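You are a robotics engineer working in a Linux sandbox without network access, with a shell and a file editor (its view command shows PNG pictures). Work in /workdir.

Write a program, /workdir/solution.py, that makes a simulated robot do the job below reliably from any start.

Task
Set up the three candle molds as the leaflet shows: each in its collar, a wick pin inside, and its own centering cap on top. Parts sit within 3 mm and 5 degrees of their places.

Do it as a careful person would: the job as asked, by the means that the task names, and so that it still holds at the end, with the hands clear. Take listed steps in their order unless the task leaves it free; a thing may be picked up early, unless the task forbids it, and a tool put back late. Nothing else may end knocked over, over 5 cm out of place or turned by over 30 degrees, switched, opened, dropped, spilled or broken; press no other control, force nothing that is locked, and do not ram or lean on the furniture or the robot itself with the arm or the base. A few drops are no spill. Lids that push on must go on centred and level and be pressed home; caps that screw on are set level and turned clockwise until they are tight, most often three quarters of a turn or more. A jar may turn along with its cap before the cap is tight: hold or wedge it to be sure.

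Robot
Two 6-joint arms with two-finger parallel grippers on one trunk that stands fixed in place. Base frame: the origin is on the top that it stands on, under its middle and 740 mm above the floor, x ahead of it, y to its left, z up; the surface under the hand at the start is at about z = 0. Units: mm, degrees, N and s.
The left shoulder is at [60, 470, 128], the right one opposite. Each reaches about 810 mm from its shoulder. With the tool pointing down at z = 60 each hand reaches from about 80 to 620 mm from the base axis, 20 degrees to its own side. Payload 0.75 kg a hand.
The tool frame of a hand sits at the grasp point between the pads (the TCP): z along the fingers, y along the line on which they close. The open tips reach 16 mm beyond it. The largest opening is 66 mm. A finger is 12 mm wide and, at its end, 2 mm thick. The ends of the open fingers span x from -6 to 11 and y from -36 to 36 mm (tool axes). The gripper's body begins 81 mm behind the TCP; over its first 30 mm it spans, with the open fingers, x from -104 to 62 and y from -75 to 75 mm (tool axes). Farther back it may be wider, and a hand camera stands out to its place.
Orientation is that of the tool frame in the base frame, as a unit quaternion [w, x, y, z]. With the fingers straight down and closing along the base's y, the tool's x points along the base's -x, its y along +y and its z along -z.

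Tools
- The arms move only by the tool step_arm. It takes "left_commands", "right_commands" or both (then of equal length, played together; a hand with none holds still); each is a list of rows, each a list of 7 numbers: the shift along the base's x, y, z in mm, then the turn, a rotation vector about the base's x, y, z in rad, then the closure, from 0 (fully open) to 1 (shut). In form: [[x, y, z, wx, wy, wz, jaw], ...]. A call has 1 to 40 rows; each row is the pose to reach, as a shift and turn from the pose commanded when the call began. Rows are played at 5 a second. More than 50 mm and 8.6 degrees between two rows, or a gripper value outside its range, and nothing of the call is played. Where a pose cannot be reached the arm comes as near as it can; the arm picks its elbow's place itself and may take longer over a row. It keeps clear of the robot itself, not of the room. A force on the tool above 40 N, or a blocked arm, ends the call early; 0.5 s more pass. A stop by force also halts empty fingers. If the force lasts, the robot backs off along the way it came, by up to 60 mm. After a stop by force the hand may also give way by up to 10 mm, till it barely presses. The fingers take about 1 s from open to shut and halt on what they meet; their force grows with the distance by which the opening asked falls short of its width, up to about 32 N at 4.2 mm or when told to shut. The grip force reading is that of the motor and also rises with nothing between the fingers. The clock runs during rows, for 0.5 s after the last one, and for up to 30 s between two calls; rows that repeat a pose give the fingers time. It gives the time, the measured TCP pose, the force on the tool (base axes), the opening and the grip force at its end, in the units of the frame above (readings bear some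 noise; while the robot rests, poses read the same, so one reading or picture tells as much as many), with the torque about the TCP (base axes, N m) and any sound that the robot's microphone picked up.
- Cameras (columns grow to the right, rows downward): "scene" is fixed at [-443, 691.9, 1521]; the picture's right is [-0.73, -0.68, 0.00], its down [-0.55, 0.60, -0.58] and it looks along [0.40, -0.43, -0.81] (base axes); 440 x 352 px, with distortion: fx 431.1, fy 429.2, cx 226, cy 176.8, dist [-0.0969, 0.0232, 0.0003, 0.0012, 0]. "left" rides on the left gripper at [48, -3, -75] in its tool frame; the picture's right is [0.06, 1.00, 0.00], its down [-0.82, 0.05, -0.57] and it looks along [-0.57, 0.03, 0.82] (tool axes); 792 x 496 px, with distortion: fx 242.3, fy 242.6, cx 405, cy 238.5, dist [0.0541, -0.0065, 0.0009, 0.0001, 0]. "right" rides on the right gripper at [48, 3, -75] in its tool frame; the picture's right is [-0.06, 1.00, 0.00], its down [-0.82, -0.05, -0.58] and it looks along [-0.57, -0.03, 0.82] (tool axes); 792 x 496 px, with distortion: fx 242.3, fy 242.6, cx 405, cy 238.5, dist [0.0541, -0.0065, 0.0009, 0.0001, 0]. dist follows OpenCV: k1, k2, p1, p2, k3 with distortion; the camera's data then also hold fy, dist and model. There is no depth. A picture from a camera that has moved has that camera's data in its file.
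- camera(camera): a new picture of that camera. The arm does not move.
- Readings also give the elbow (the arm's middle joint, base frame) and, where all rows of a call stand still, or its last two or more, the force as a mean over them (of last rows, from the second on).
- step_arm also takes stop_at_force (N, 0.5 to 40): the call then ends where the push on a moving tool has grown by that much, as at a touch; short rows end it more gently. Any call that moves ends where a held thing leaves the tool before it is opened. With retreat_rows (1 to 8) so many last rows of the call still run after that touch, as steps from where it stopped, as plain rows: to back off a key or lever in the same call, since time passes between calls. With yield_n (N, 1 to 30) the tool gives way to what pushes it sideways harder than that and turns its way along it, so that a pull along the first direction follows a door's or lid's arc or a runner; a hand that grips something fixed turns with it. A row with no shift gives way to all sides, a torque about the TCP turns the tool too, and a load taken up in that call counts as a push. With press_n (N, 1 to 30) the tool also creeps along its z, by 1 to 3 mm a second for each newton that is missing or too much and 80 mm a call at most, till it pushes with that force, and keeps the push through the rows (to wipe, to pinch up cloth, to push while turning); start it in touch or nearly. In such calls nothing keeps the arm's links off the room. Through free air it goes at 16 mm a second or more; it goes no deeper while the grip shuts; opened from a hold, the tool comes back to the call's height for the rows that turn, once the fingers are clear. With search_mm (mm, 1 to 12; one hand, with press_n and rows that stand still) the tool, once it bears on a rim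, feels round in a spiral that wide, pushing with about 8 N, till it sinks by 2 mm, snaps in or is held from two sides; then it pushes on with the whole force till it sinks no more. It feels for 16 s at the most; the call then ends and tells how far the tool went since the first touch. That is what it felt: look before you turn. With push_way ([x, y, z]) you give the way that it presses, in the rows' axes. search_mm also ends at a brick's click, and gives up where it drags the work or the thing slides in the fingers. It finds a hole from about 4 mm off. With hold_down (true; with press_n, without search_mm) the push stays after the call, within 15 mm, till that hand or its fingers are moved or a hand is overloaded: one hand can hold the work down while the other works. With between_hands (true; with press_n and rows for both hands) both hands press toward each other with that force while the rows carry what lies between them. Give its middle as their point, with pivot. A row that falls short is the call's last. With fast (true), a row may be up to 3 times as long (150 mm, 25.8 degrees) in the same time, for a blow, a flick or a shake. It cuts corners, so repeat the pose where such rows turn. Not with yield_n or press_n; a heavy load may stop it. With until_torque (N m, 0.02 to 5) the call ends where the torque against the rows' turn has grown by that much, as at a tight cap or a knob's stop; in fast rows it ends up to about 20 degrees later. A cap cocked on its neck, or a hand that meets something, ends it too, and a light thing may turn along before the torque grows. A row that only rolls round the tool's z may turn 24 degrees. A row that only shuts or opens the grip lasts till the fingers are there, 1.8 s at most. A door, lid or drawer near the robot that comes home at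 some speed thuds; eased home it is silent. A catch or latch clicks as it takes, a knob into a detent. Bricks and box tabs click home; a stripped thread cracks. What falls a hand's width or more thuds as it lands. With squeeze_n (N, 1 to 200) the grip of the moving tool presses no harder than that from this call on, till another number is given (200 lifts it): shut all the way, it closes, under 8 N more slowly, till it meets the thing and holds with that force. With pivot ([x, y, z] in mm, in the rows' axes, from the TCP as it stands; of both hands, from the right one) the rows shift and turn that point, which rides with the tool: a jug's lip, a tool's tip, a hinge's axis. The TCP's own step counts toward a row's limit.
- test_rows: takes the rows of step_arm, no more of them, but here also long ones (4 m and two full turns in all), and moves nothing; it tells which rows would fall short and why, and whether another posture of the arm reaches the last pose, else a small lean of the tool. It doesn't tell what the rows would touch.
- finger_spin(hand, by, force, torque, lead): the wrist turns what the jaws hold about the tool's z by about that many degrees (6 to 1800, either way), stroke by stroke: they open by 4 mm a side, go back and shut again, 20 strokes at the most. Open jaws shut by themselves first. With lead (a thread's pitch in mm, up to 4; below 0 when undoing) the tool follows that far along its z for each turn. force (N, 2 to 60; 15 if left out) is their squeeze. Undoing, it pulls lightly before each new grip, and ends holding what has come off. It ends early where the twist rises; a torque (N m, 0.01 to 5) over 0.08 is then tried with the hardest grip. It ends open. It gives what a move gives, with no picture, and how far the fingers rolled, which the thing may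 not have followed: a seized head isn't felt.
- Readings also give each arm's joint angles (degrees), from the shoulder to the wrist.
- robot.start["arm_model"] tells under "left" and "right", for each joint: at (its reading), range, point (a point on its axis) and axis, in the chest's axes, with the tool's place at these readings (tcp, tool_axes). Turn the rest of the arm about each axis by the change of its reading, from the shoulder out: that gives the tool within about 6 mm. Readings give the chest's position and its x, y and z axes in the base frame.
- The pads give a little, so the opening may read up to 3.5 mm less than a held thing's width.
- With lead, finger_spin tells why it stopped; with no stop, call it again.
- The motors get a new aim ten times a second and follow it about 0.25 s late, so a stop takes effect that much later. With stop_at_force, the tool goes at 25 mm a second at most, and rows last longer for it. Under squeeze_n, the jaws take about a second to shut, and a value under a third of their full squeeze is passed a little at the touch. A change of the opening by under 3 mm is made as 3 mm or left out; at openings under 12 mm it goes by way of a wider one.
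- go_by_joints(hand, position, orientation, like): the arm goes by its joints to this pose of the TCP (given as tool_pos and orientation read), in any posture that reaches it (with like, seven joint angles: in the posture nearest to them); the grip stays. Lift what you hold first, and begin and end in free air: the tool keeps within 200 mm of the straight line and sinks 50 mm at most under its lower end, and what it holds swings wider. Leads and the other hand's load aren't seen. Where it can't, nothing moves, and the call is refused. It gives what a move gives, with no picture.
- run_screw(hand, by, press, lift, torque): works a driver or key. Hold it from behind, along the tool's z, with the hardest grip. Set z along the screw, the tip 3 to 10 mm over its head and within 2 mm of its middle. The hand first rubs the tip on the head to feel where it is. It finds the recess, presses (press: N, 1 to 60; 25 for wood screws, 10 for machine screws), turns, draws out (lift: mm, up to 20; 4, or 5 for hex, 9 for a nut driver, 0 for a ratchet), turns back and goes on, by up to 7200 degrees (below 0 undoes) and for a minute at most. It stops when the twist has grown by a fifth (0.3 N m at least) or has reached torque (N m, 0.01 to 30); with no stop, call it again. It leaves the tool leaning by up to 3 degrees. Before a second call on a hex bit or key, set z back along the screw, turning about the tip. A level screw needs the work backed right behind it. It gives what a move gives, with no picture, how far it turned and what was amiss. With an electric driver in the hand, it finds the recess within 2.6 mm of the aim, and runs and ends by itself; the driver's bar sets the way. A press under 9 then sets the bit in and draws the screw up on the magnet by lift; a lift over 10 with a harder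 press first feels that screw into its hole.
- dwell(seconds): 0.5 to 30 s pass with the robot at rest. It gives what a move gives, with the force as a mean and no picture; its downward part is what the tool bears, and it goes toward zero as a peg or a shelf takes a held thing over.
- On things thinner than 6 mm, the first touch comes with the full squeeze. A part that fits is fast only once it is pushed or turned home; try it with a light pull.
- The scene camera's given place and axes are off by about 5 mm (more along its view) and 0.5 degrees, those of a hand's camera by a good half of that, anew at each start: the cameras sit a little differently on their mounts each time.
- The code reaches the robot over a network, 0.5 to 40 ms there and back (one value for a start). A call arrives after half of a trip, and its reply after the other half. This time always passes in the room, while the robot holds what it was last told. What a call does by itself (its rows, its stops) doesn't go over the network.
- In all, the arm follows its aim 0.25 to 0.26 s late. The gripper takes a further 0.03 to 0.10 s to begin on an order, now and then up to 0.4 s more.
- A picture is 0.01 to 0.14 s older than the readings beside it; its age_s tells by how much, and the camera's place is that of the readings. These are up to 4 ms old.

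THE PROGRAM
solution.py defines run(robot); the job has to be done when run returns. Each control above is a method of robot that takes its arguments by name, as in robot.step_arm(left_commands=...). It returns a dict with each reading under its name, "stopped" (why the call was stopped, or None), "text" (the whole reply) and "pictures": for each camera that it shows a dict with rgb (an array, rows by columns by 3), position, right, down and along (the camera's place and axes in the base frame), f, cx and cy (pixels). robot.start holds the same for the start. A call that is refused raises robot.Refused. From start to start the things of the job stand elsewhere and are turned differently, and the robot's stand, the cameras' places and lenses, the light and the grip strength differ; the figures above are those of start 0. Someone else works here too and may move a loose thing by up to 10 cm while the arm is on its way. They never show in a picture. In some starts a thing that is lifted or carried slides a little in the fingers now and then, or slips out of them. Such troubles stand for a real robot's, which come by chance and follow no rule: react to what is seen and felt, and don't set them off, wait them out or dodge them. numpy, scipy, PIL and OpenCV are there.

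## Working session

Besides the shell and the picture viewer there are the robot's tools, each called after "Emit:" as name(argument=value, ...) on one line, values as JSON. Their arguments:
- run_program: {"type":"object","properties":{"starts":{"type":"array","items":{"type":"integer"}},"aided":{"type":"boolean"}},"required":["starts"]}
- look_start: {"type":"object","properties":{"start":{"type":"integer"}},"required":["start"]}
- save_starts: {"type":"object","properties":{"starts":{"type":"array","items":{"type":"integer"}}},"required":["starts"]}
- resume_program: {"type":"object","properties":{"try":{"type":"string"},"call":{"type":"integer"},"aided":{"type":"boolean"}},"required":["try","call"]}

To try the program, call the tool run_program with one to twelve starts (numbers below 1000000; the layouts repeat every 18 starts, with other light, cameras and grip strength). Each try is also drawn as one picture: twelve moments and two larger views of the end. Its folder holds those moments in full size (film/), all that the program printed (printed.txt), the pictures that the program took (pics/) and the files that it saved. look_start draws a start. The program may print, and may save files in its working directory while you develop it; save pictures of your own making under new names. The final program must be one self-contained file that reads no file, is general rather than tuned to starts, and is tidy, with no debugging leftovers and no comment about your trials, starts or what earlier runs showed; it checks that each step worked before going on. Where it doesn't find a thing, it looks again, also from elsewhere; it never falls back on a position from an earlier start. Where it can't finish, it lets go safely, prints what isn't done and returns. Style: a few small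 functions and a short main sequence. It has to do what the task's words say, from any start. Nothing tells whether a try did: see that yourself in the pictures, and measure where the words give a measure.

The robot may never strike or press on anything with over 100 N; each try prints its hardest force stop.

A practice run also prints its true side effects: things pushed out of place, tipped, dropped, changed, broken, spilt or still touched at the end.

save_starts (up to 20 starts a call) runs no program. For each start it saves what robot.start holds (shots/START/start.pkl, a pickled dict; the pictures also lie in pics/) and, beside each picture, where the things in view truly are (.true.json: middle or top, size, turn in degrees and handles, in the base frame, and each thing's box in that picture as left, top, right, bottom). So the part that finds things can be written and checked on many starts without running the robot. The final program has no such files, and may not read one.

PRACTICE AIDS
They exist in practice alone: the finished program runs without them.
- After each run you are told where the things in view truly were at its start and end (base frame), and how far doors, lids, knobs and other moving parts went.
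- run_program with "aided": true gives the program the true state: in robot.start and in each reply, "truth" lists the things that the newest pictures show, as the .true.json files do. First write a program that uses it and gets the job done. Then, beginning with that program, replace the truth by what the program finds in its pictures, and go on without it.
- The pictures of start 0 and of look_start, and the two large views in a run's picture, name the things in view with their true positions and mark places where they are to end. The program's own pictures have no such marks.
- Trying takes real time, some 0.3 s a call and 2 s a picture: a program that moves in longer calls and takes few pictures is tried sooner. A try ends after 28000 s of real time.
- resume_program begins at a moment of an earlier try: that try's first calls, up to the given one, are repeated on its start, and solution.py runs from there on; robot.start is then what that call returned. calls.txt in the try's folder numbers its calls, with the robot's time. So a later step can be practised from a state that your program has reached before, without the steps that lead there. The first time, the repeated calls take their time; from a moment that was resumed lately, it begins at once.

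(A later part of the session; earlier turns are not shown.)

```bash
cd /workdir; ls; wc -l src/*.py dev.py
```

```text
__pycache__
an1.py
build.sh
cal1.py
cal2.py
cal3.py
cal4.py
cal5.py
cal6.py
dev.py
devlib.py
devtools.py
exp1.py
exp2.py
lay.py
layouts.txt
old
pics
reach.py
runs
shots
show.py
solution.py
src
start0
sv.py
sv2.py
sv3.py
sv4.py
sv5.py
sv6.py
sv7.py
t1.py
tmp
vis0.py
  219 src/a_base.py
  218 src/b_vision.py
  203 src/c_arm.py
  119 src/d_plan.py
  328 src/e_job.py
   60 dev.py
 1147 total
```

```bash
cd /workdir; cat src/a_base.py src/b_vision.py
```

```text
"""Set up three candle molds: molds into their collars, wick pins into the molds, caps on top.

Parts are found by colour, then measured by fitting their edges in the hand cameras' pictures.
Each fit also corrects the arm's joint readings, which steer the last millimetres.
Lengths are in mm and angles in degrees. Poses are 4 x 4 matrices.
"""
from dataclasses import dataclass
from itertools import product

import cv2
import numpy as np
from numpy.linalg import inv, norm
from scipy.ndimage import binary_opening, gaussian_filter1d, maximum_filter1d
from scipy.optimize import least_squares
from scipy.spatial.transform import Rotation


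class Trouble(Exception):
    """A step did not work."""


# ---------------------------------------------------------------- poses

def pose(place=(0, 0, 0), turn=(0, 0, 0)):
    """The pose at a place, turned by a rotation vector."""
    matrix = np.eye(4)
    matrix[:3, :3] = cv2.Rodrigues(np.radians(np.array(turn, float)))[0]
    matrix[:3, 3] = place
    return matrix


def from_axes(place, axes):
    matrix = pose(place)
    matrix[:3, :3] = Rotation.from_matrix(np.transpose(axes)).as_matrix()
    return matrix


def spin(yaw):
    return pose(turn=(0, 0, yaw))


def rise(height):
    return pose((0, 0, height))


def nudge(step):
    return pose(step[:3], step[3:])


def as_step(matrix):
    return np.r_[matrix[:3, 3], Rotation.from_matrix(matrix[:3, :3]).as_rotvec(degrees=True)]


def gap(start, end):
    """Shift and turn from one pose to another, in base axes."""
    return np.r_[end[:3, 3] - start[:3, 3], as_step(end @ inv(start))[3:]]


def strides(start, end, shift, turn):
    """How many steps of at most this shift and turn lead from one pose to another."""
    step = gap(start, end)
    return max(norm(step[:3]) / shift, norm(step[3:]) / turn)


def shifted(start, step):
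    """The pose that a shift and turn, in base axes, leads to."""
    return pose(start[:3, 3] + step[:3], step[3:]) @ pose(-start[:3, 3]) @ start


def apply(matrix, points):
    return np.asarray(points, float) @ matrix[:3, :3].T + matrix[:3, 3]


def heading(matrix):
    return np.degrees(np.arctan2(matrix[1, 0], matrix[0, 0]))


def lean(matrix):
    """The angle between a pose's z axis and the vertical."""
    return np.degrees(np.arccos(np.clip(matrix[2, 2], -1, 1)))


def first(option):
    return option[0]


def wrap(angle, period=360):
    return (angle + period / 2) % period - period / 2


# ---------------------------------------------------------------- the parts

SIDES = {"round": 24, "square": 4, "hexagon": 6}
PERIOD = {"round": 7.5, "square": 90, "hexagon": 60}
COLLAR_X = {"round": -100, "square": 0, "hexagon": 100}
WIDTH = {"mold": 46, "pin": 38, "cap": 55}
HEIGHT = {"plate": 21, "mold": 66, "pin": 101, "cap": 16}
FACE_Z = {"plate": 12, "mold": 66, "pin": 1, "cap": 16}
PLATE_SIZE = np.array([149.3, 49.4, 10])
ROD = 3.5
FINGER_EDGES = np.array([[[4.3, 0, 16.5], [-1.7, 0, 16.6]],
                         [[-1.7, 0, 16.6], [-25.7, 6.65, -49]],
                         [[8, 2.2, 16.6], [16.5, 19.8, -25.1]]])
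FINGER_HULL = np.array([[8, 0, 16.6], [8, 2.5, 16.6], [-1.7, 0, 16.6], [16.5, 19.8, -25.1],
                        [24, 8, -48], [24, 70, -48], [-10, 70, -66], [-34, 8.5, -72]])


@dataclass(eq=False)
class Thing:
    """A part, with its origin in the middle of its underside."""
    kind: str
    shape: str = "round"
    pose: np.ndarray = None
    seat: str = None

    def __str__(self):
        return f"{self.shape} {self.kind}" if self.kind in ("mold", "cap") else self.kind


def ring(shape, width, z, x=0):
    """The corners of a level outline that measures `width` across its flats."""
    count = SIDES[shape]
    angles = (np.arange(count) + 0.5 * (shape == "square")) * 2 * np.pi / count
    radius = width / 2 / np.cos(np.pi / count * (0.8 if shape == "round" else 1))
    return np.c_[x + radius * np.cos(angles), radius * np.sin(angles), np.full(count, z)]


def plate_corners(z, margin=0):
    corners = np.array([[1, 1], [-1, 1], [-1, -1], [1, -1]]) * (PLATE_SIZE[:2] + margin)
    return np.c_[corners, np.full(4, z)]


def loop(corners):
    return np.stack([corners, np.roll(corners, -1, 0)], 1)


def facing(corners, eye):
    """Which walls of an upright prism face the eye."""
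    side = np.roll(corners, -1, 0) - corners
    return side[:, 1] * (eye[0] - corners[:, 0]) > side[:, 0] * (eye[1] - corners[:, 1])


def prism(shape, width, low, high, eye, x=0):
    """The outer edges of an upright prism that the eye sees."""
    bottom, top = ring(shape, width, low, x), ring(shape, width, high, x)
    front = facing(bottom, eye)
    upright = front ^ np.roll(front, 1) if shape == "round" else front | np.roll(front, 1)
    return [loop(top)[front | (eye[2] > high)], loop(bottom)[front | (eye[2] < low)],
            np.stack([bottom, top], 1)[upright]]


def far_side(corners, eye):
    return loop(corners)[~facing(corners, eye)]


def plate_edges(_, eye):
    foot = plate_corners(0)
    edges = [far_side(plate_corners(PLATE_SIZE[2]), eye), loop(foot)[facing(foot, eye)]]
    for shape, x in COLLAR_X.items():
        edges += prism(shape, 58.2, 10, 21, eye, x)
        edges += [loop(ring(shape, 50.8, 21, x)), far_side(ring(shape, 47.1, 10, x), eye)]
    return edges


def mold_edges(mold, eye):
    rim, foot, walls = prism(mold.shape, 46, 16 if mold.seat else 0, 66, eye)
    return [rim, walls] + [foot] * (not mold.seat) + [loop(ring(mold.shape, 40.9, 66))] * int(eye[2] > 66)


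def pin_edges(_, eye):
    across = np.array([-eye[1], eye[0], 0]) / max(norm(eye[:2]), 1e-6)
    profile = [(ROD / 2, 6), (ROD / 2, 93), (0.5, 101)]
    flanks = [np.array([side * r * across + (0, 0, z) for r, z in profile]) for side in (-1, 1)]
    near, far = (ring("round", 38, z) for z in ((0, 2) if eye[2] > 1 else (2, 0)))
    return [far_side(far, eye), loop(near)[facing(near, eye)]] + [loop(flank)[:2] for flank in flanks]


def cap_edges(cap, eye):
    shape, spoke = cap.shape, np.array([[[9, y, 16], [18, y, 16]] for y in (-1.5, 1.5)])
    angles = range(30, 360, 60) if shape == "hexagon" else range(0, 360, 90)
    return prism(shape, 54.8, 0, 16, eye) + [apply(spin(angle), spoke) for angle in angles] + [
        loop(ring(shape, 39, 16)), far_side(ring(shape, 39, 10), eye),
        loop(ring("round", 15, 16)), loop(ring("round", 4.7, 16)[::3])]


def both_fingers(points, opening):
    return [(points + (0, opening / 2, 0)) * (1, side, 1) for side in (-1, 1)]


EDGES = {"plate": plate_edges, "mold": mold_edges, "pin": pin_edges, "cap": cap_edges,
         "fingers": lambda fingers, eye: both_fingers(FINGER_EDGES, fingers.shape)}


def edge_points(thing, eye, spacing):
    """Points along the edges of a thing that the eye sees, and the edges' directions."""
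    edges = np.concatenate(EDGES[thing.kind](thing, eye))
    spans = edges[:, 1] - edges[:, 0]
    lengths = norm(spans, axis=1)
    counts = np.maximum(np.rint(lengths / (spacing * np.where(lengths > 95, 2, 1))), 1).astype(int)
    owner = np.repeat(np.arange(len(edges)), counts)
    shares = (np.arange(len(owner)) - (np.cumsum(counts) - counts)[owner] + 0.5) / counts[owner]
    return edges[owner, 0] + shares[:, None] * spans[owner], (spans / lengths[:, None])[owner]


def hulls(thing, place=None):
    """Convex point sets, in the base frame, that enclose what shows of a thing."""
    if thing.kind == "plate":
        sets = [np.r_[plate_corners(0), plate_corners(21)]]
    elif thing.kind == "pin":
        sets = [np.r_[ring("round", width, 0), ring("round", width, z)]
                for width, z in ((38, 2), (ROD, 101))[bool(thing.seat):]]
    else:
        sets = [np.concatenate([ring(thing.shape, WIDTH[thing.kind], z) for z in (0, HEIGHT[thing.kind])])]
    return [apply(thing.pose if place is None else place, points) for points in sets]


def top(thing):
    return np.concatenate(hulls(thing))[:, 2].max()


# ---------------------------------------------------------------- seeing

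def sample(image, pixels):
    pixels = np.clip(pixels, -1e4, 1e4).astype(np.float32)
    return cv2.remap(image, pixels[..., 0], pixels[..., 1], cv2.INTER_LINEAR)


def ramp(value, low, high):
    return np.clip((value - low) / (high - low), 0, 1)


class View:
    """One picture of a hand camera, its colours taken relative to the table's."""

    def __init__(self, hand, shot):
        self.hand, self.shot = hand, shot
        self.joints, self.opening = hand.joints, hand.opening
        rgb = cv2.GaussianBlur(shot["rgb"].astype(np.float32), (0, 0), 0.8) + 4
        red, green, blue = np.moveaxis(rgb, 2, 0)
        yellow = (blue < 0.75 * green) & (abs(np.log(red / green) - 0.12) < 0.2) & (green > 70)
        table = np.median(rgb[yellow], axis=0) if yellow.sum() > 500 else np.array([190, 170, 100])
        self.tints = np.log(rgb / table).astype(np.float16)
        rgb *= 170 / table[1]
        self.slopes = [cv2.Sobel(rgb, -1, *axis).astype(np.int16) for axis in ((1, 0), (0, 1))]

    @property
    def pose(self):
        return self.hand.true_pose(self.joints) @ self.hand.eye

    def project(self, points):
        """The pixels of points that are given in the camera's frame."""
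        shot = self.shot
        k1, k2, p1, p2 = shot["dist"][:4]
        depth = np.maximum(points[..., 2], 1e-2)
        x, y = points[..., 0] / depth, points[..., 1] / depth
        square = np.minimum(x * x + y * y, 5)
        gain = 1 + k1 * square + k2 * square ** 2 + 2 * p1 * np.clip(y, -3, 3) + 2 * p2 * np.clip(x, -3, 3)
        return np.stack([shot["f"] * (x * gain + p2 * square) + shot["cx"],
                         shot["fy"] * (y * gain + p1 * square) + shot["cy"]], -1)

    def at(self, image, points):
        """An image's values at a grid of points that are given in the base frame."""
        return sample(image, self.project(apply(inv(self.pose), points)))

    def clear(self, things=(), fingers=True):
        """A mask of the pixels that neither the fingers nor these things cover."""
        sets = [apply(inv(self.pose), points) for thing in things for points in hulls(thing)]
        if fingers:
            sets += [apply(inv(self.hand.eye), points) for points in both_fingers(FINGER_HULL, self.opening)]
        mask = np.ones(self.tints.shape[:2], np.float32)
        for points in sets:
            if points[:, 2].min() > 1:
                pixels = np.clip(self.project(points), -9000, 9000).astype(np.int32)
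                cv2.fillConvexPoly(mask, cv2.convexHull(pixels), 0)
        return cv2.erode(mask, np.ones((7, 7)), borderValue=0)

    def colour(self, thing=None):
        """Per pixel: 1 for the thing's colour, -1 for the table's, else 0."""
        red, green, blue = np.moveaxis(self.tints.astype(np.float32), 2, 0)
        warm, cool = red - green, blue - green
        table = ramp(np.hypot(warm, cool), 0.33, 0.2) * ramp(green, -1.3, -0.9)
        if thing is None:
            return -table
        if thing.shape != "round":
            return (ramp(warm, 0.25, 0.45) if thing.shape == "square" else ramp(warm, -0.28, -0.45)) - table
        light = ramp(green, -0.45, -0.15) if thing.kind == "cap" else ramp(green, -1.8, -1.4)
        return ramp(cool, 0.2, 0.35) * ramp(abs(warm + 0.1), 0.32, 0.2) * light - table


def stencil(thing, yaw, cell):
    """Weights on a level grid: positive on the thing's top face and negative beside it."""
    if thing.kind == "plate":
        layers = [(plate_corners(0, 24), -1), (plate_corners(0, 4), 0), (plate_corners(0), 1)]
    else:
        width = WIDTH[thing.kind]
        rings = [(width + 16, -1), (width + 3, 0), (width, 1)] + [(39, 0)] * (thing.kind == "cap")
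        layers = [(ring(thing.shape, size, 0), weight) for size, weight in rings]
    half = int(norm(layers[0][0], axis=1).max() / cell) + 1
    grid = np.zeros((2 * half + 1, 2 * half + 1))
    for corners, weight in layers:
        cells = apply(spin(yaw), corners)[:, :2] / cell + half
        cv2.fillConvexPoly(grid, np.rint(cells * 16).astype(np.int32), weight, shift=4)
    return 0.6 * (grid > 0) / (grid > 0).sum() - 0.4 * (grid < 0) / (grid < 0).sum()


def candidates(views, thing, middle, span, count):
    """The places on the table, near `middle`, whose colours look most like the standing thing."""
    cell, period = (4, 180) if thing.kind == "plate" else (2, PERIOD[thing.shape])
    xs, ys = (np.arange(centre - half, centre + half, cell) for centre, half in zip(middle, span))
    plane = np.stack(np.broadcast_arrays(xs, ys[:, None], FACE_Z[thing.kind]), -1)
    weights = [view.at(view.clear(), plane) / norm(plane - view.pose[:3, 3], axis=2) ** 4 for view in views]
    colours = sum(weight * view.at(view.colour(thing), plane) for view, weight in zip(views, weights))
    colours = (colours / (sum(weights) + 1e-13)).astype(np.float32)
    yaws = np.arange(0, period, 5 if thing.kind == "plate" else 7.5)
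    scores = np.array([cv2.filter2D(colours, -1, stencil(thing, yaw, cell), borderType=cv2.BORDER_CONSTANT)
                       for yaw in yaws])
    best, found = scores.max(0), []
    while len(found) < count and best.max() > 0.42:
        row, column = np.unravel_index(best.argmax(), best.shape)
        place = pose((xs[column], ys[row], 0), (0, 0, yaws[scores[:, row, column].argmax()]))
        found.append((float(best[row, column]), place))
        cv2.circle(best, (int(column), int(row)), 18, 0, -1)
    return found


class Outline:
    """A thing's edges in one picture. A `frame` is level at the guess, in the middle of the
    thing's top face, and is given in the camera's frame."""

    def __init__(self, view, thing, guess, mask):
        self.view, self.thing, self.mask = view, thing, mask
        face = pose(apply(guess, (0, 0, FACE_Z.get(thing.kind, 0))))
        self.guess, self.local = inv(view.pose) @ face, inv(face) @ guess
        self.spacing = 3 if thing.kind == "plate" else 1.5

    def trace(self, frame, spacing):
        """The unhidden edge pixels, their normals and their motion along these per step."""
        points, directions = edge_points(self.thing, inv(frame @ self.local)[:3, 3], spacing)
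        points, ahead = apply(self.local, [points, points + 0.1 * directions])
        pixels = self.view.project(apply(frame, points))
        along = self.view.project(apply(frame, ahead)) - pixels
        normals = along[:, ::-1] * (-1, 1) / (norm(along, axis=1, keepdims=True) + 1e-9)
        moved = self.view.project(np.array([apply(frame @ nudge(step), points) for step in np.eye(6) / 100]))
        motion = 100 * ((moved - pixels) * normals).sum(2).T
        seen = (sample(self.mask, pixels[None])[0] > 0.9) & (norm(along, axis=1) > 0.015)
        return pixels[seen], normals[seen], motion[seen]

    def strength(self, pixels, normals, offsets):
        """How strong an edge of the right direction is at these offsets from each pixel."""
        spots = pixels[:, None] + offsets[:, None] * normals[:, None]
        dx, dy = (sample(slope, spots) / 8 for slope in self.view.slopes)
        nx, ny = normals[:, 0, None, None], normals[:, 1, None, None]
        across, along = norm(dx * nx + dy * ny, axis=2), norm(dy * nx - dx * ny, axis=2)
        return np.maximum(across - along, 0) * sample(self.mask, spots)

    def search(self, frame, doubt, rng):
        """A cross-entropy search, within the doubt, for the frame that lies on the most edges."""
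        pixels, normals, motion = self.trace(frame, 1.5 * self.spacing)
        if len(pixels) < 20:
            return frame
        reach = int(np.clip(3 * np.percentile(norm(motion * doubt, axis=1), 90), 6, 60))
        edges = self.strength(pixels, normals, np.arange(-reach, reach + 0.1, 0.5))
        edges = edges / (edges + 8)
        mean, spread = np.zeros(6), np.diag(doubt ** 2)
        for _ in range(11):
            blur = np.median(np.sqrt((motion @ spread * motion).sum(1)))
            soft = gaussian_filter1d(edges, max(blur / 2, 0.5), axis=1, mode="constant")
            soft[:, [0, -1]] = 0
            steps = rng.multivariate_normal(mean, spread, 800)
            columns = np.clip(2 * (steps @ motion.T + reach) + 0.5, 0, 4 * reach).astype(int)
            scores = soft[np.arange(len(soft)), columns].sum(1) - ((steps / doubt) ** 2).sum(1)
            elite = steps[np.argsort(-scores)[:40]]
            mean, spread = elite.mean(0), 0.7 * np.cov(elite.T) + 0.3 * spread
        return frame @ nudge(mean)

    def polish(self, frame, doubt):
        """Robust least squares on the nearest edges; also gives the share of edges that fit."""
        prior = np.diag(2 / doubt ** 2)
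        for reach in (2.5, 2, 1.5, 1.5):
            pixels, normals, motion = self.trace(frame, self.spacing)
            if len(pixels) < 30:
                return frame, 0
            offsets = np.arange(-reach, reach + 0.1, 0.125)
            edges = self.strength(pixels, normals, offsets)
            peaks = edges.max(1)
            errors = (edges == peaks[:, None]) @ offsets / (edges == peaks[:, None]).sum(1)
            trust = (abs(errors) < reach) * peaks ** 2 / (peaks ** 2 + 16)
            drift, step = as_step(inv(self.guess) @ frame), np.zeros(6)
            for _ in range(4):
                weights = trust / (1 + ((errors - motion @ step) / 0.6) ** 2)
                step = np.linalg.solve(motion.T * weights @ motion + prior,
                                       motion.T * weights @ errors - prior @ drift)
            frame = frame @ nudge(step)
        return frame, weights.sum() / max(len(weights), 90)


def fit(view, thing, guess, doubt, mask, tries=2):
    """The quality of the best fit of a thing's edges near a guess, and its pose in the base frame.

    `doubt` tells how far the guess may be off: sideways, in height, in lean and in yaw.
    """
    doubt, rng = np.array(doubt, float)[[0, 0, 1, 2, 2, 3]], np.random.default_rng(0)
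    outline, results = Outline(view, thing, guess, mask), []
    for _ in range(tries):
        frame = outline.search(outline.guess, doubt, rng)
        frame = outline.search(frame, np.minimum(doubt, (1, 1, 2, 1, 1, 1.5)), rng)
        frame, quality = outline.polish(frame, doubt)
        results.append((quality, view.pose @ frame @ outline.local))
    return max(results, key=first)


def identify(views, thing, middle, span, known):
    """The pose in which the pictures show a thing, apart from the known ones; None if they don't."""
    masks, options = [view.clear() for view in views], [(0.2, None)]
    for score, guess in candidates(views, thing, middle, span, 6):
        if any(norm(gap(other.pose, guess)[:2]) < 25 for other in known if other.kind != "plate"):
            continue
        corners = np.concatenate(hulls(thing, guess))[None]
        worth = [view.at(mask, corners).mean() ** 2 / norm(gap(view.pose, guess)[:3])
                 for view, mask in zip(views, masks)]
        doubt = (2.5, 1, 0.5, 25 if str(thing) == "round cap" else 4)
        fits = [fit(views[index], thing, guess, doubt, masks[index]) for index in np.argsort(worth)[-3:]]
        quality, place = max(fits, key=first)
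        options.append((score * quality, place))
    return max(options, key=first)[1]


def scenery(views):
    """Points on the leaflet, which leans back, and on whatever else is large and not table."""
    cell = 12
    plane = np.moveaxis(np.mgrid[-396:700:cell, -840:841:cell, 0:1], 0, -1)[:, :, 0].astype(float)
    table = np.max([view.at(-view.colour() * view.clear(), plane) for view in views], 0) > 0.6
    blocked, ahead = binary_opening(~table, np.ones((10, 10))), plane[..., 0] > 0
    depth = np.where(ahead, np.cumsum(blocked & ahead, 0), np.cumsum((blocked & ~ahead)[::-1], 0)[::-1])
    plane[..., 2] = np.minimum(1.5 * cell * maximum_filter1d(depth, 9, axis=1), 280)
    return plane[blocked]
```

```bash
cd /workdir; cat src/c_arm.py src/d_plan.py
```

```text
# ---------------------------------------------------------------- the arms

DOWN = pose(turn=(0, 180, 0))
OPEN = 66
REACH = 596
FRICTION = np.array([0.17, 1.0, 0.45, 0.2, 0.25, 0.25])
SAG = np.array([0, 0.9, -0.2, 0, 0, 0])
SLACK = np.array([0.12, 0.22, 0.3, 0.1, 0.1, 0.3])
SHAKE = (1, -1, 1, -1, 0.6, -0.6, 0.3, -0.3, 0)


def camera_pose(shot):
    return from_axes(shot["position"], [shot["right"], shot["down"], shot["along"]])


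class Hand:
    """One arm, its gripper and its camera.

    `joints` are the six angles as read, `aim` as commanded, and `offsets` what has to be added to
    the reading for the true angles. A joint's command has to be ahead of it by `bias`, and by
    `band` more in the `way` it turns, to overcome its friction. `grip` is the tool's pose in the
    frame of the `load`.
    """

    def __init__(self, robot, name):
        self.robot, self.name, self.side = robot, name, 1 if name == "left" else -1
        model, start = robot.start["arm_model"][name], robot.start
        marks = np.array([model["point"][1], model["point"][3], model["point"][5], model["tcp"]])
        self.shoulder = marks[0] + start["chest position"]
        self.upper, self.fore, self.tool = norm(np.diff(marks, axis=0), axis=1)
        tool = from_axes(start[name + "_tool_pos"], model["tool_axes"])
        self.mount = self.eye = inv(tool) @ camera_pose(start["pictures"][name])
        self.joints = self.aim = self.inverse(tool)
        self.opening, self.jaw, self.push = start[name + "_width"], 0.0, 0.0
        self.offsets, self.bias, self.way, self.band = np.zeros(6), SAG, np.zeros(6), FRICTION
        self.load = self.grip = None

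    def forward(self, joints):
        azimuth, lift, bend = joints[:3]
        wrist = pose()
        wrist[:3, :3] = Rotation.from_euler("XYX", joints[3:], degrees=True).as_matrix()
        return (pose(self.shoulder, (0, 0, azimuth)) @ pose(turn=(0, -lift, 0))
                @ pose((self.upper, 0, 0), (0, bend, 0)) @ pose((self.fore, 0, 0)) @ wrist
                @ pose((self.tool, 0, 0), (0, 90, 0)))

    def stretch(self, tool):
        """From the shoulder to the wrist."""
        return tool[:3, 3] - self.tool * tool[:3, 2] - self.shoulder

    def inverse(self, tool):
        x, y, z = reach = self.stretch(tool)
        cosine = (reach @ reach - self.upper ** 2 - self.fore ** 2) / (2 * self.upper * self.fore)
        bend = np.arccos(np.clip(cosine, -1, 0.999))
        lift = np.arctan2(z, np.hypot(x, y)) + np.arctan2(self.fore * np.sin(bend),
                                                         self.upper + self.fore * np.cos(bend))
        azimuth, lift, bend = np.degrees([np.arctan2(y, x), lift, bend])
        wrist = inv(spin(azimuth) @ pose(turn=(0, bend - lift, 0))) @ tool @ pose(turn=(0, -90, 0))
        return np.r_[azimuth, lift, bend, Rotation.from_matrix(wrist[:3, :3]).as_euler("XYX", degrees=True)]

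    def true_pose(self, joints):
        return self.forward(joints + self.offsets)

    @property
    def pose(self):
        return self.true_pose(self.joints)

    def drawn_in(self, tool):
        """The tool pose, moved toward the shoulder as far as the arm's reach demands."""
        x, y, z = self.stretch(tool)
        share = min(1, np.sqrt(max(REACH ** 2 - z * z, 1)) / np.hypot(x, y))
        return pose(((share - 1) * x, (share - 1) * y, 0)) @ tool

    def note(self, tool):
        """Take in a reading of the tool's pose."""
        self.joints = self.inverse(tool)
        if self.load:
            self.load.pose = self.pose @ inv(self.grip)

    def look(self):
        shot = self.robot.camera(camera=self.name)["pictures"][self.name]
        self.note(camera_pose(shot) @ inv(self.mount))
        return View(self, shot)

    def call(self, control, aim, **arguments):
        """Run a control that leaves the arm commanded to `aim`."""
        try:
            reply = control(**arguments)
        except self.robot.Refused as refusal:
            raise Trouble(f"the {self.name} arm refused: {refusal}") from None
        w, x, y, z = reply[self.name + "_orientation"]
        self.note(pose(reply[self.name + "_tool_pos"], Rotation.from_quat((x, y, z, w)).as_rotvec(degrees=True)))
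        self.opening, self.push = reply[self.name + "_width"], reply[self.name + "_wrist_force"][2]
        self.aim = self.joints if reply["stopped"] else aim
        if "left the tool" in (reply["stopped"] or ""):
            self.load = None
        if reply["stopped"]:
            raise Trouble(f"the {self.name} arm stopped: {reply['stopped']}")

    def wake(self):
        """Command a pose outright, since rows are only steps from the last command."""
        tool = self.drawn_in(rise(20) @ pose(self.pose[:3, 3]) @ DOWN)
        self.call(self.robot.go_by_joints, self.inverse(tool), hand=self.name,
                  position=tool[:3, 3].tolist(), orientation=[0, 0, 1, 0])

    def play(self, aims):
        """Command these joint angles, one set per row; a step too long for a row gets several."""
        queue = []
        for last, aim in zip([self.aim, *aims], aims):
            count = 1 + int(strides(self.forward(last), self.forward(aim), 45, 8))
            queue += list(np.linspace(last, aim, count + 1)[1:])
        for index in range(0, len(queue), 40):
            part = queue[index:index + 40]
            steps = [gap(self.forward(self.aim), self.forward(aim)) for aim in part]
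            rows = [[*step[:3].tolist(), *np.radians(step[3:]).tolist(), self.jaw] for step in steps]
            self.call(self.robot.step_arm, part[-1], **{self.name + "_commands": rows})

    def follow(self, path):
        """Go through these true tool poses, each joint's command ahead by its friction."""
        aims, reached, aim, way = [], self.joints, self.aim, self.way
        for tool in path:
            goal = self.inverse(tool) - self.offsets
            moving = abs(goal - reached) > np.where((goal - reached) * way > 0, 0.02, SLACK)
            way = np.where(moving, np.sign(goal - reached), way)
            aim = np.where(moving, goal + self.bias + way * self.band, aim)
            reached = np.where(moving, goal, reached)
            aims.append(aim)
        before = self.joints
        self.play(aims)
        error = np.clip(reached - self.joints, -1.5, 1.5) * (reached != before)
        turned_back = (way != self.way) & (abs(reached - before).max() < 12)
        band = np.clip(self.band + way * error * turned_back / 3, FRICTION / 2, FRICTION * 1.8)
        self.bias, self.band, self.way = self.bias + error - way * (band - self.band), band, way

    def move(self, *goals, pace=8):
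        """Ease along straight lines through these tool poses, at up to `pace` mm per row."""
        starts = [self.pose, *goals[:-1]]
        marks = np.cumsum([0] + [strides(*leg, pace, min(6, pace / 2.5)) + 1e-6 for leg in zip(starts, goals)])
        shares = np.linspace(0, 1, int(1.3 * marks[-1]) + 2)[1:]
        places = np.interp(shares ** 2 * (3 - 2 * shares) * marks[-1], marks, range(len(marks)))
        legs = np.minimum(places.astype(int), len(goals) - 1)
        self.follow([shifted(starts[leg], (place - leg) * gap(starts[leg], goals[leg]))
                     for leg, place in zip(legs, places)])

    def settle(self, goal):
        """Go straight to a tool pose, and correct while the readings are well off it."""
        for _ in range(3):
            self.move(goal)
            if strides(self.pose, goal, 2.2, 0.8) < 1:
                break

    def swung(self, joints, height):
        """The joint angles after a turn of the shoulder alone that lifts the tool by a height."""
        radius = norm((self.true_pose(joints)[:3, 3] - self.shoulder)[:2])
        return joints + np.degrees(height / radius) * np.eye(6)[1]

    def trim(self, target, tolerance):
        """Shake the wrist past its stiction until a dip would bring the load right onto a point."""
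        def miss(joints):
            height = target[2] - (self.true_pose(joints) @ inv(self.grip))[2, 3]
            return (self.true_pose(self.swung(joints, height)) @ inv(self.grip))[:2, 3] - target[:2]

        rest = self.joints + self.bias
        for _ in range(9):
            now = miss(self.joints)
            if norm(now) < tolerance:
                break
            slopes = [miss(self.joints + step) - now for step in np.eye(6)[3:5]]
            change = np.linalg.solve(np.transpose(slopes), -now)
            wrong = np.r_[0, 0, 0, abs(change) * norm(slopes, axis=1) > 0.6 * tolerance, 0]
            goal = self.joints + wrong * np.r_[0, 0, 0, change, 0]
            rest = np.where(wrong, goal + self.bias, rest)
            self.play([rest + swing * wrong for swing in SHAKE])
            self.bias, self.way = self.bias + 0.4 * wrong * (goal - self.joints), np.zeros(6)

    def dip(self, height, force=5):
        """Lower the tool to a height by the shoulder alone, which keeps it on its line.

        It ends early where the tool meets something, and gives how far it stays above the height.
        """
        free, aim = 3, self.aim.copy()
        aim[1] = min(aim[1], self.joints[1] + self.bias[1] - 0.7 * self.band[1])
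        for _ in range(16):
            before = self.pose[2, 3]
            step = np.clip(before - height, 1.5, 3)
            if before - height < 0.8:
                break
            aim = self.swung(aim, -step)
            self.play([aim])
            if before - self.pose[2, 3] > 0.75 * step:
                free, self.way[1] = min(self.push, free + 1), -1
                self.bias = np.r_[self.bias[0], aim[1] - self.joints[1] + self.band[1], self.bias[2:]]
            elif self.push > free + force:
                break
        return self.pose[2, 3] - height

    def set_jaws(self, opening):
        """Open or shut the jaws, with the arm at ease."""
        rest, self.way = self.joints + self.bias, np.zeros(6)
        if self.load:
            self.play([rest])
        self.jaw = 1 - opening / OPEN
        self.play([rest] * 8)


# ---------------------------------------------------------------- planning

PAD = np.array([2.7, 0, 16])
GRIP_Z = {"mold": 48, "pin": 78, "cap": 5}
GRIPPER = np.array([[[-5, -42, 0], [10, 42, 16]], [[-17, -54, -25], [18, 54, 0]],
                    [[-32, -68, -60], [26, 68, -25]], [[-36, -76, -200], [36, 76, -60]],
                    [[30, -22, -115], [64, 22, -62]], [[-104, -32, -200], [-30, 32, -81]]])


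def turns(thing):
    """The turns that leave a part's outline the same."""
    return [spin(yaw) for yaw in np.arange(0, 360, max(PERIOD[thing.shape], 15))]


def styles(thing):
    """The ways to hold a part: tool poses in its frame, each with a cost for its tilt."""
    return [((tilt / 13) ** 2, rise(GRIP_Z[thing.kind]) @ pose(turn=(0, -tilt, 0)) @ DOWN @ pose(-PAD))
            for tilt in (0, 10, 20)]


def posts(hands):
    """Points on the mast and on the arms' bases."""
    sizes = [((0, 0, 0), 95, 90), ((0, 0, 0), 55, 500)]
    sizes += [(hand.shoulder * (1, 1, 0), *size) for hand in hands for size in ((185, 15), (130, 150))]
    return np.concatenate([ring("round", width, z) + place for place, width, z in sizes])


def outline_from_above(thing):
    return apply(thing.pose, edge_points(thing, apply(inv(thing.pose), (0, 0, 1e5)), 8)[0])


def lowest(frame, boxes):
    """The height of the boxes' lowest corner."""
    return frame[2, 3] + (boxes * frame[2, :3]).min(1).sum(1).min()


def headroom(frame, boxes, points, margin):
    """How far the boxes have to rise to pass over all the points by a margin."""
    near = points[norm(points[:, :2] - frame[:2, 3], axis=1) < 250]
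    local, up = apply(inv(frame), near)[:, None], frame[2, :3] + 1e-7
    ends = (local - boxes[:, 0] + margin) / up, (local - boxes[:, 1] - margin) / up
    enter, leave = np.minimum(*ends).max(2), np.maximum(*ends).min(2)
    return leave[enter < leave].max(initial=-np.inf)


def strain(hand, tool, lift):
    """The cost of the posture for working at a tool pose and rising from it; infinite if there's none."""
    far = max(norm(hand.stretch(rise(height) @ tool)) for height in (0, lift))
    if far > REACH or lowest(tool, GRIPPER) < 1:
        return np.inf
    _, _, bend, twist, pitch, roll = hand.inverse(tool)
    if bend > 158 or abs(twist) > 75 or not 15 < pitch < 122 or abs(roll) > 155:
        return np.inf
    return max(far - 560, 0) / 12 + (roll / 100) ** 2 + abs(twist) / 40


def best_turn(hand, thing, place, grip, lift, points):
    """The cheapest of the equal ways to hold a thing at a place: its cost and the turn.

    Above the table, the camera had best look across the plate rather than along it.
    """
    tools, best = [(place @ turn @ grip, turn) for turn in turns(thing)], (np.inf, None)
    options = [(strain(hand, tool, lift) + 1.5 * (place[2, 3] > 8) * (tool[:3, 0] @ place[:3, 0]) ** 2, tool, turn)
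               for tool, turn in tools]
    for cost, tool, turn in sorted(options, key=first):
        if cost < best[0]:
            cost += sum(price for margin, price in ((0, np.inf), (6, 6), (13, 2), (22, 1))
                        if headroom(tool, GRIPPER, points, margin) > 0)
            best = min(best, (cost, turn), key=first)
    return best


def raised(hand, tool, points):
    """The tool pose, lifted till the gripper and its load pass over everything."""
    bodies = [(np.eye(4), GRIPPER)]
    if hand.load:
        half = 0.58 * WIDTH[hand.load.kind] + 4
        bodies.append((inv(hand.grip), np.array([[[-half, -half, 0], [half, half, HEIGHT[hand.load.kind]]]])))
    for _ in range(3):
        tool = hand.drawn_in(tool)
        need = max(max(headroom(tool @ frame, boxes, points, 14), 14 - lowest(tool @ frame, boxes))
                   for frame, boxes in bodies)
        if need < 1:
            break
        tool = rise(min(need, 330 - tool[2, 3])) @ tool
    return hand.drawn_in(tool)


def route(hand, goal, points):
    """Tool poses that lead to the goal. A load stays as low as it can, if need be by a detour."""
    start, end, options = hand.joints + hand.offsets, hand.inverse(goal), []
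    shares = np.linspace(0, 1, 5 + int(max(strides(hand.pose, goal, 16, 8), abs(end - start).max() / 8)))
    aside = np.cross(gap(hand.pose, goal)[:3], (0, 0, 1))
    floors = np.maximum(np.interp(shares, (0, 1), (hand.pose[2, 3], goal[2, 3])), 140) * (not hand.load)
    floors[[0, -1]] = np.maximum(floors[[0, -1]], (hand.pose[2, 3], goal[2, 3]))
    for detour in (0, 0.15, -0.15, 0.3, -0.3, 0.5, -0.5):
        line = [pose(detour * np.sin(np.pi * share) * aside) @ hand.forward(start + share * (end - start))
                for share in shares]
        line = [raised(hand, rise(floor - tool[2, 3]) @ tool, points) for tool, floor in zip(line, floors)]
        heights = maximum_filter1d([tool[2, 3] for tool in line], 3)
        line = [hand.drawn_in(rise(height - tool[2, 3]) @ tool) for tool, height in zip(line, heights)]
        cramped = min(norm(hand.stretch(tool)) for tool in line) < 110 or heights.max() > 325
        options.append(((heights - floors).mean() * (1 + abs(detour)) + 30 * abs(detour) + 1000 * cramped, line))
        if options[0][0] < 5:
            break
    return [*min(options, key=first)[1], goal]


def station(hand, place, tilt=0, yaw=0):
    """The tool pose at a place, pointing down and facing away from the shoulder."""
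    x, y, _ = place - hand.shoulder
    return hand.drawn_in(pose(place, (0, 0, np.degrees(np.arctan2(y, x)) + yaw)) @ pose(turn=(0, -tilt, 0)) @ DOWN)


def lookout(hand, azimuth, radius):
    """A tool pose from which the camera overlooks the table."""
    return station(hand, hand.shoulder * (1, 1, 0) + apply(spin(azimuth * hand.side), (radius, 0, 280)), -14)
```

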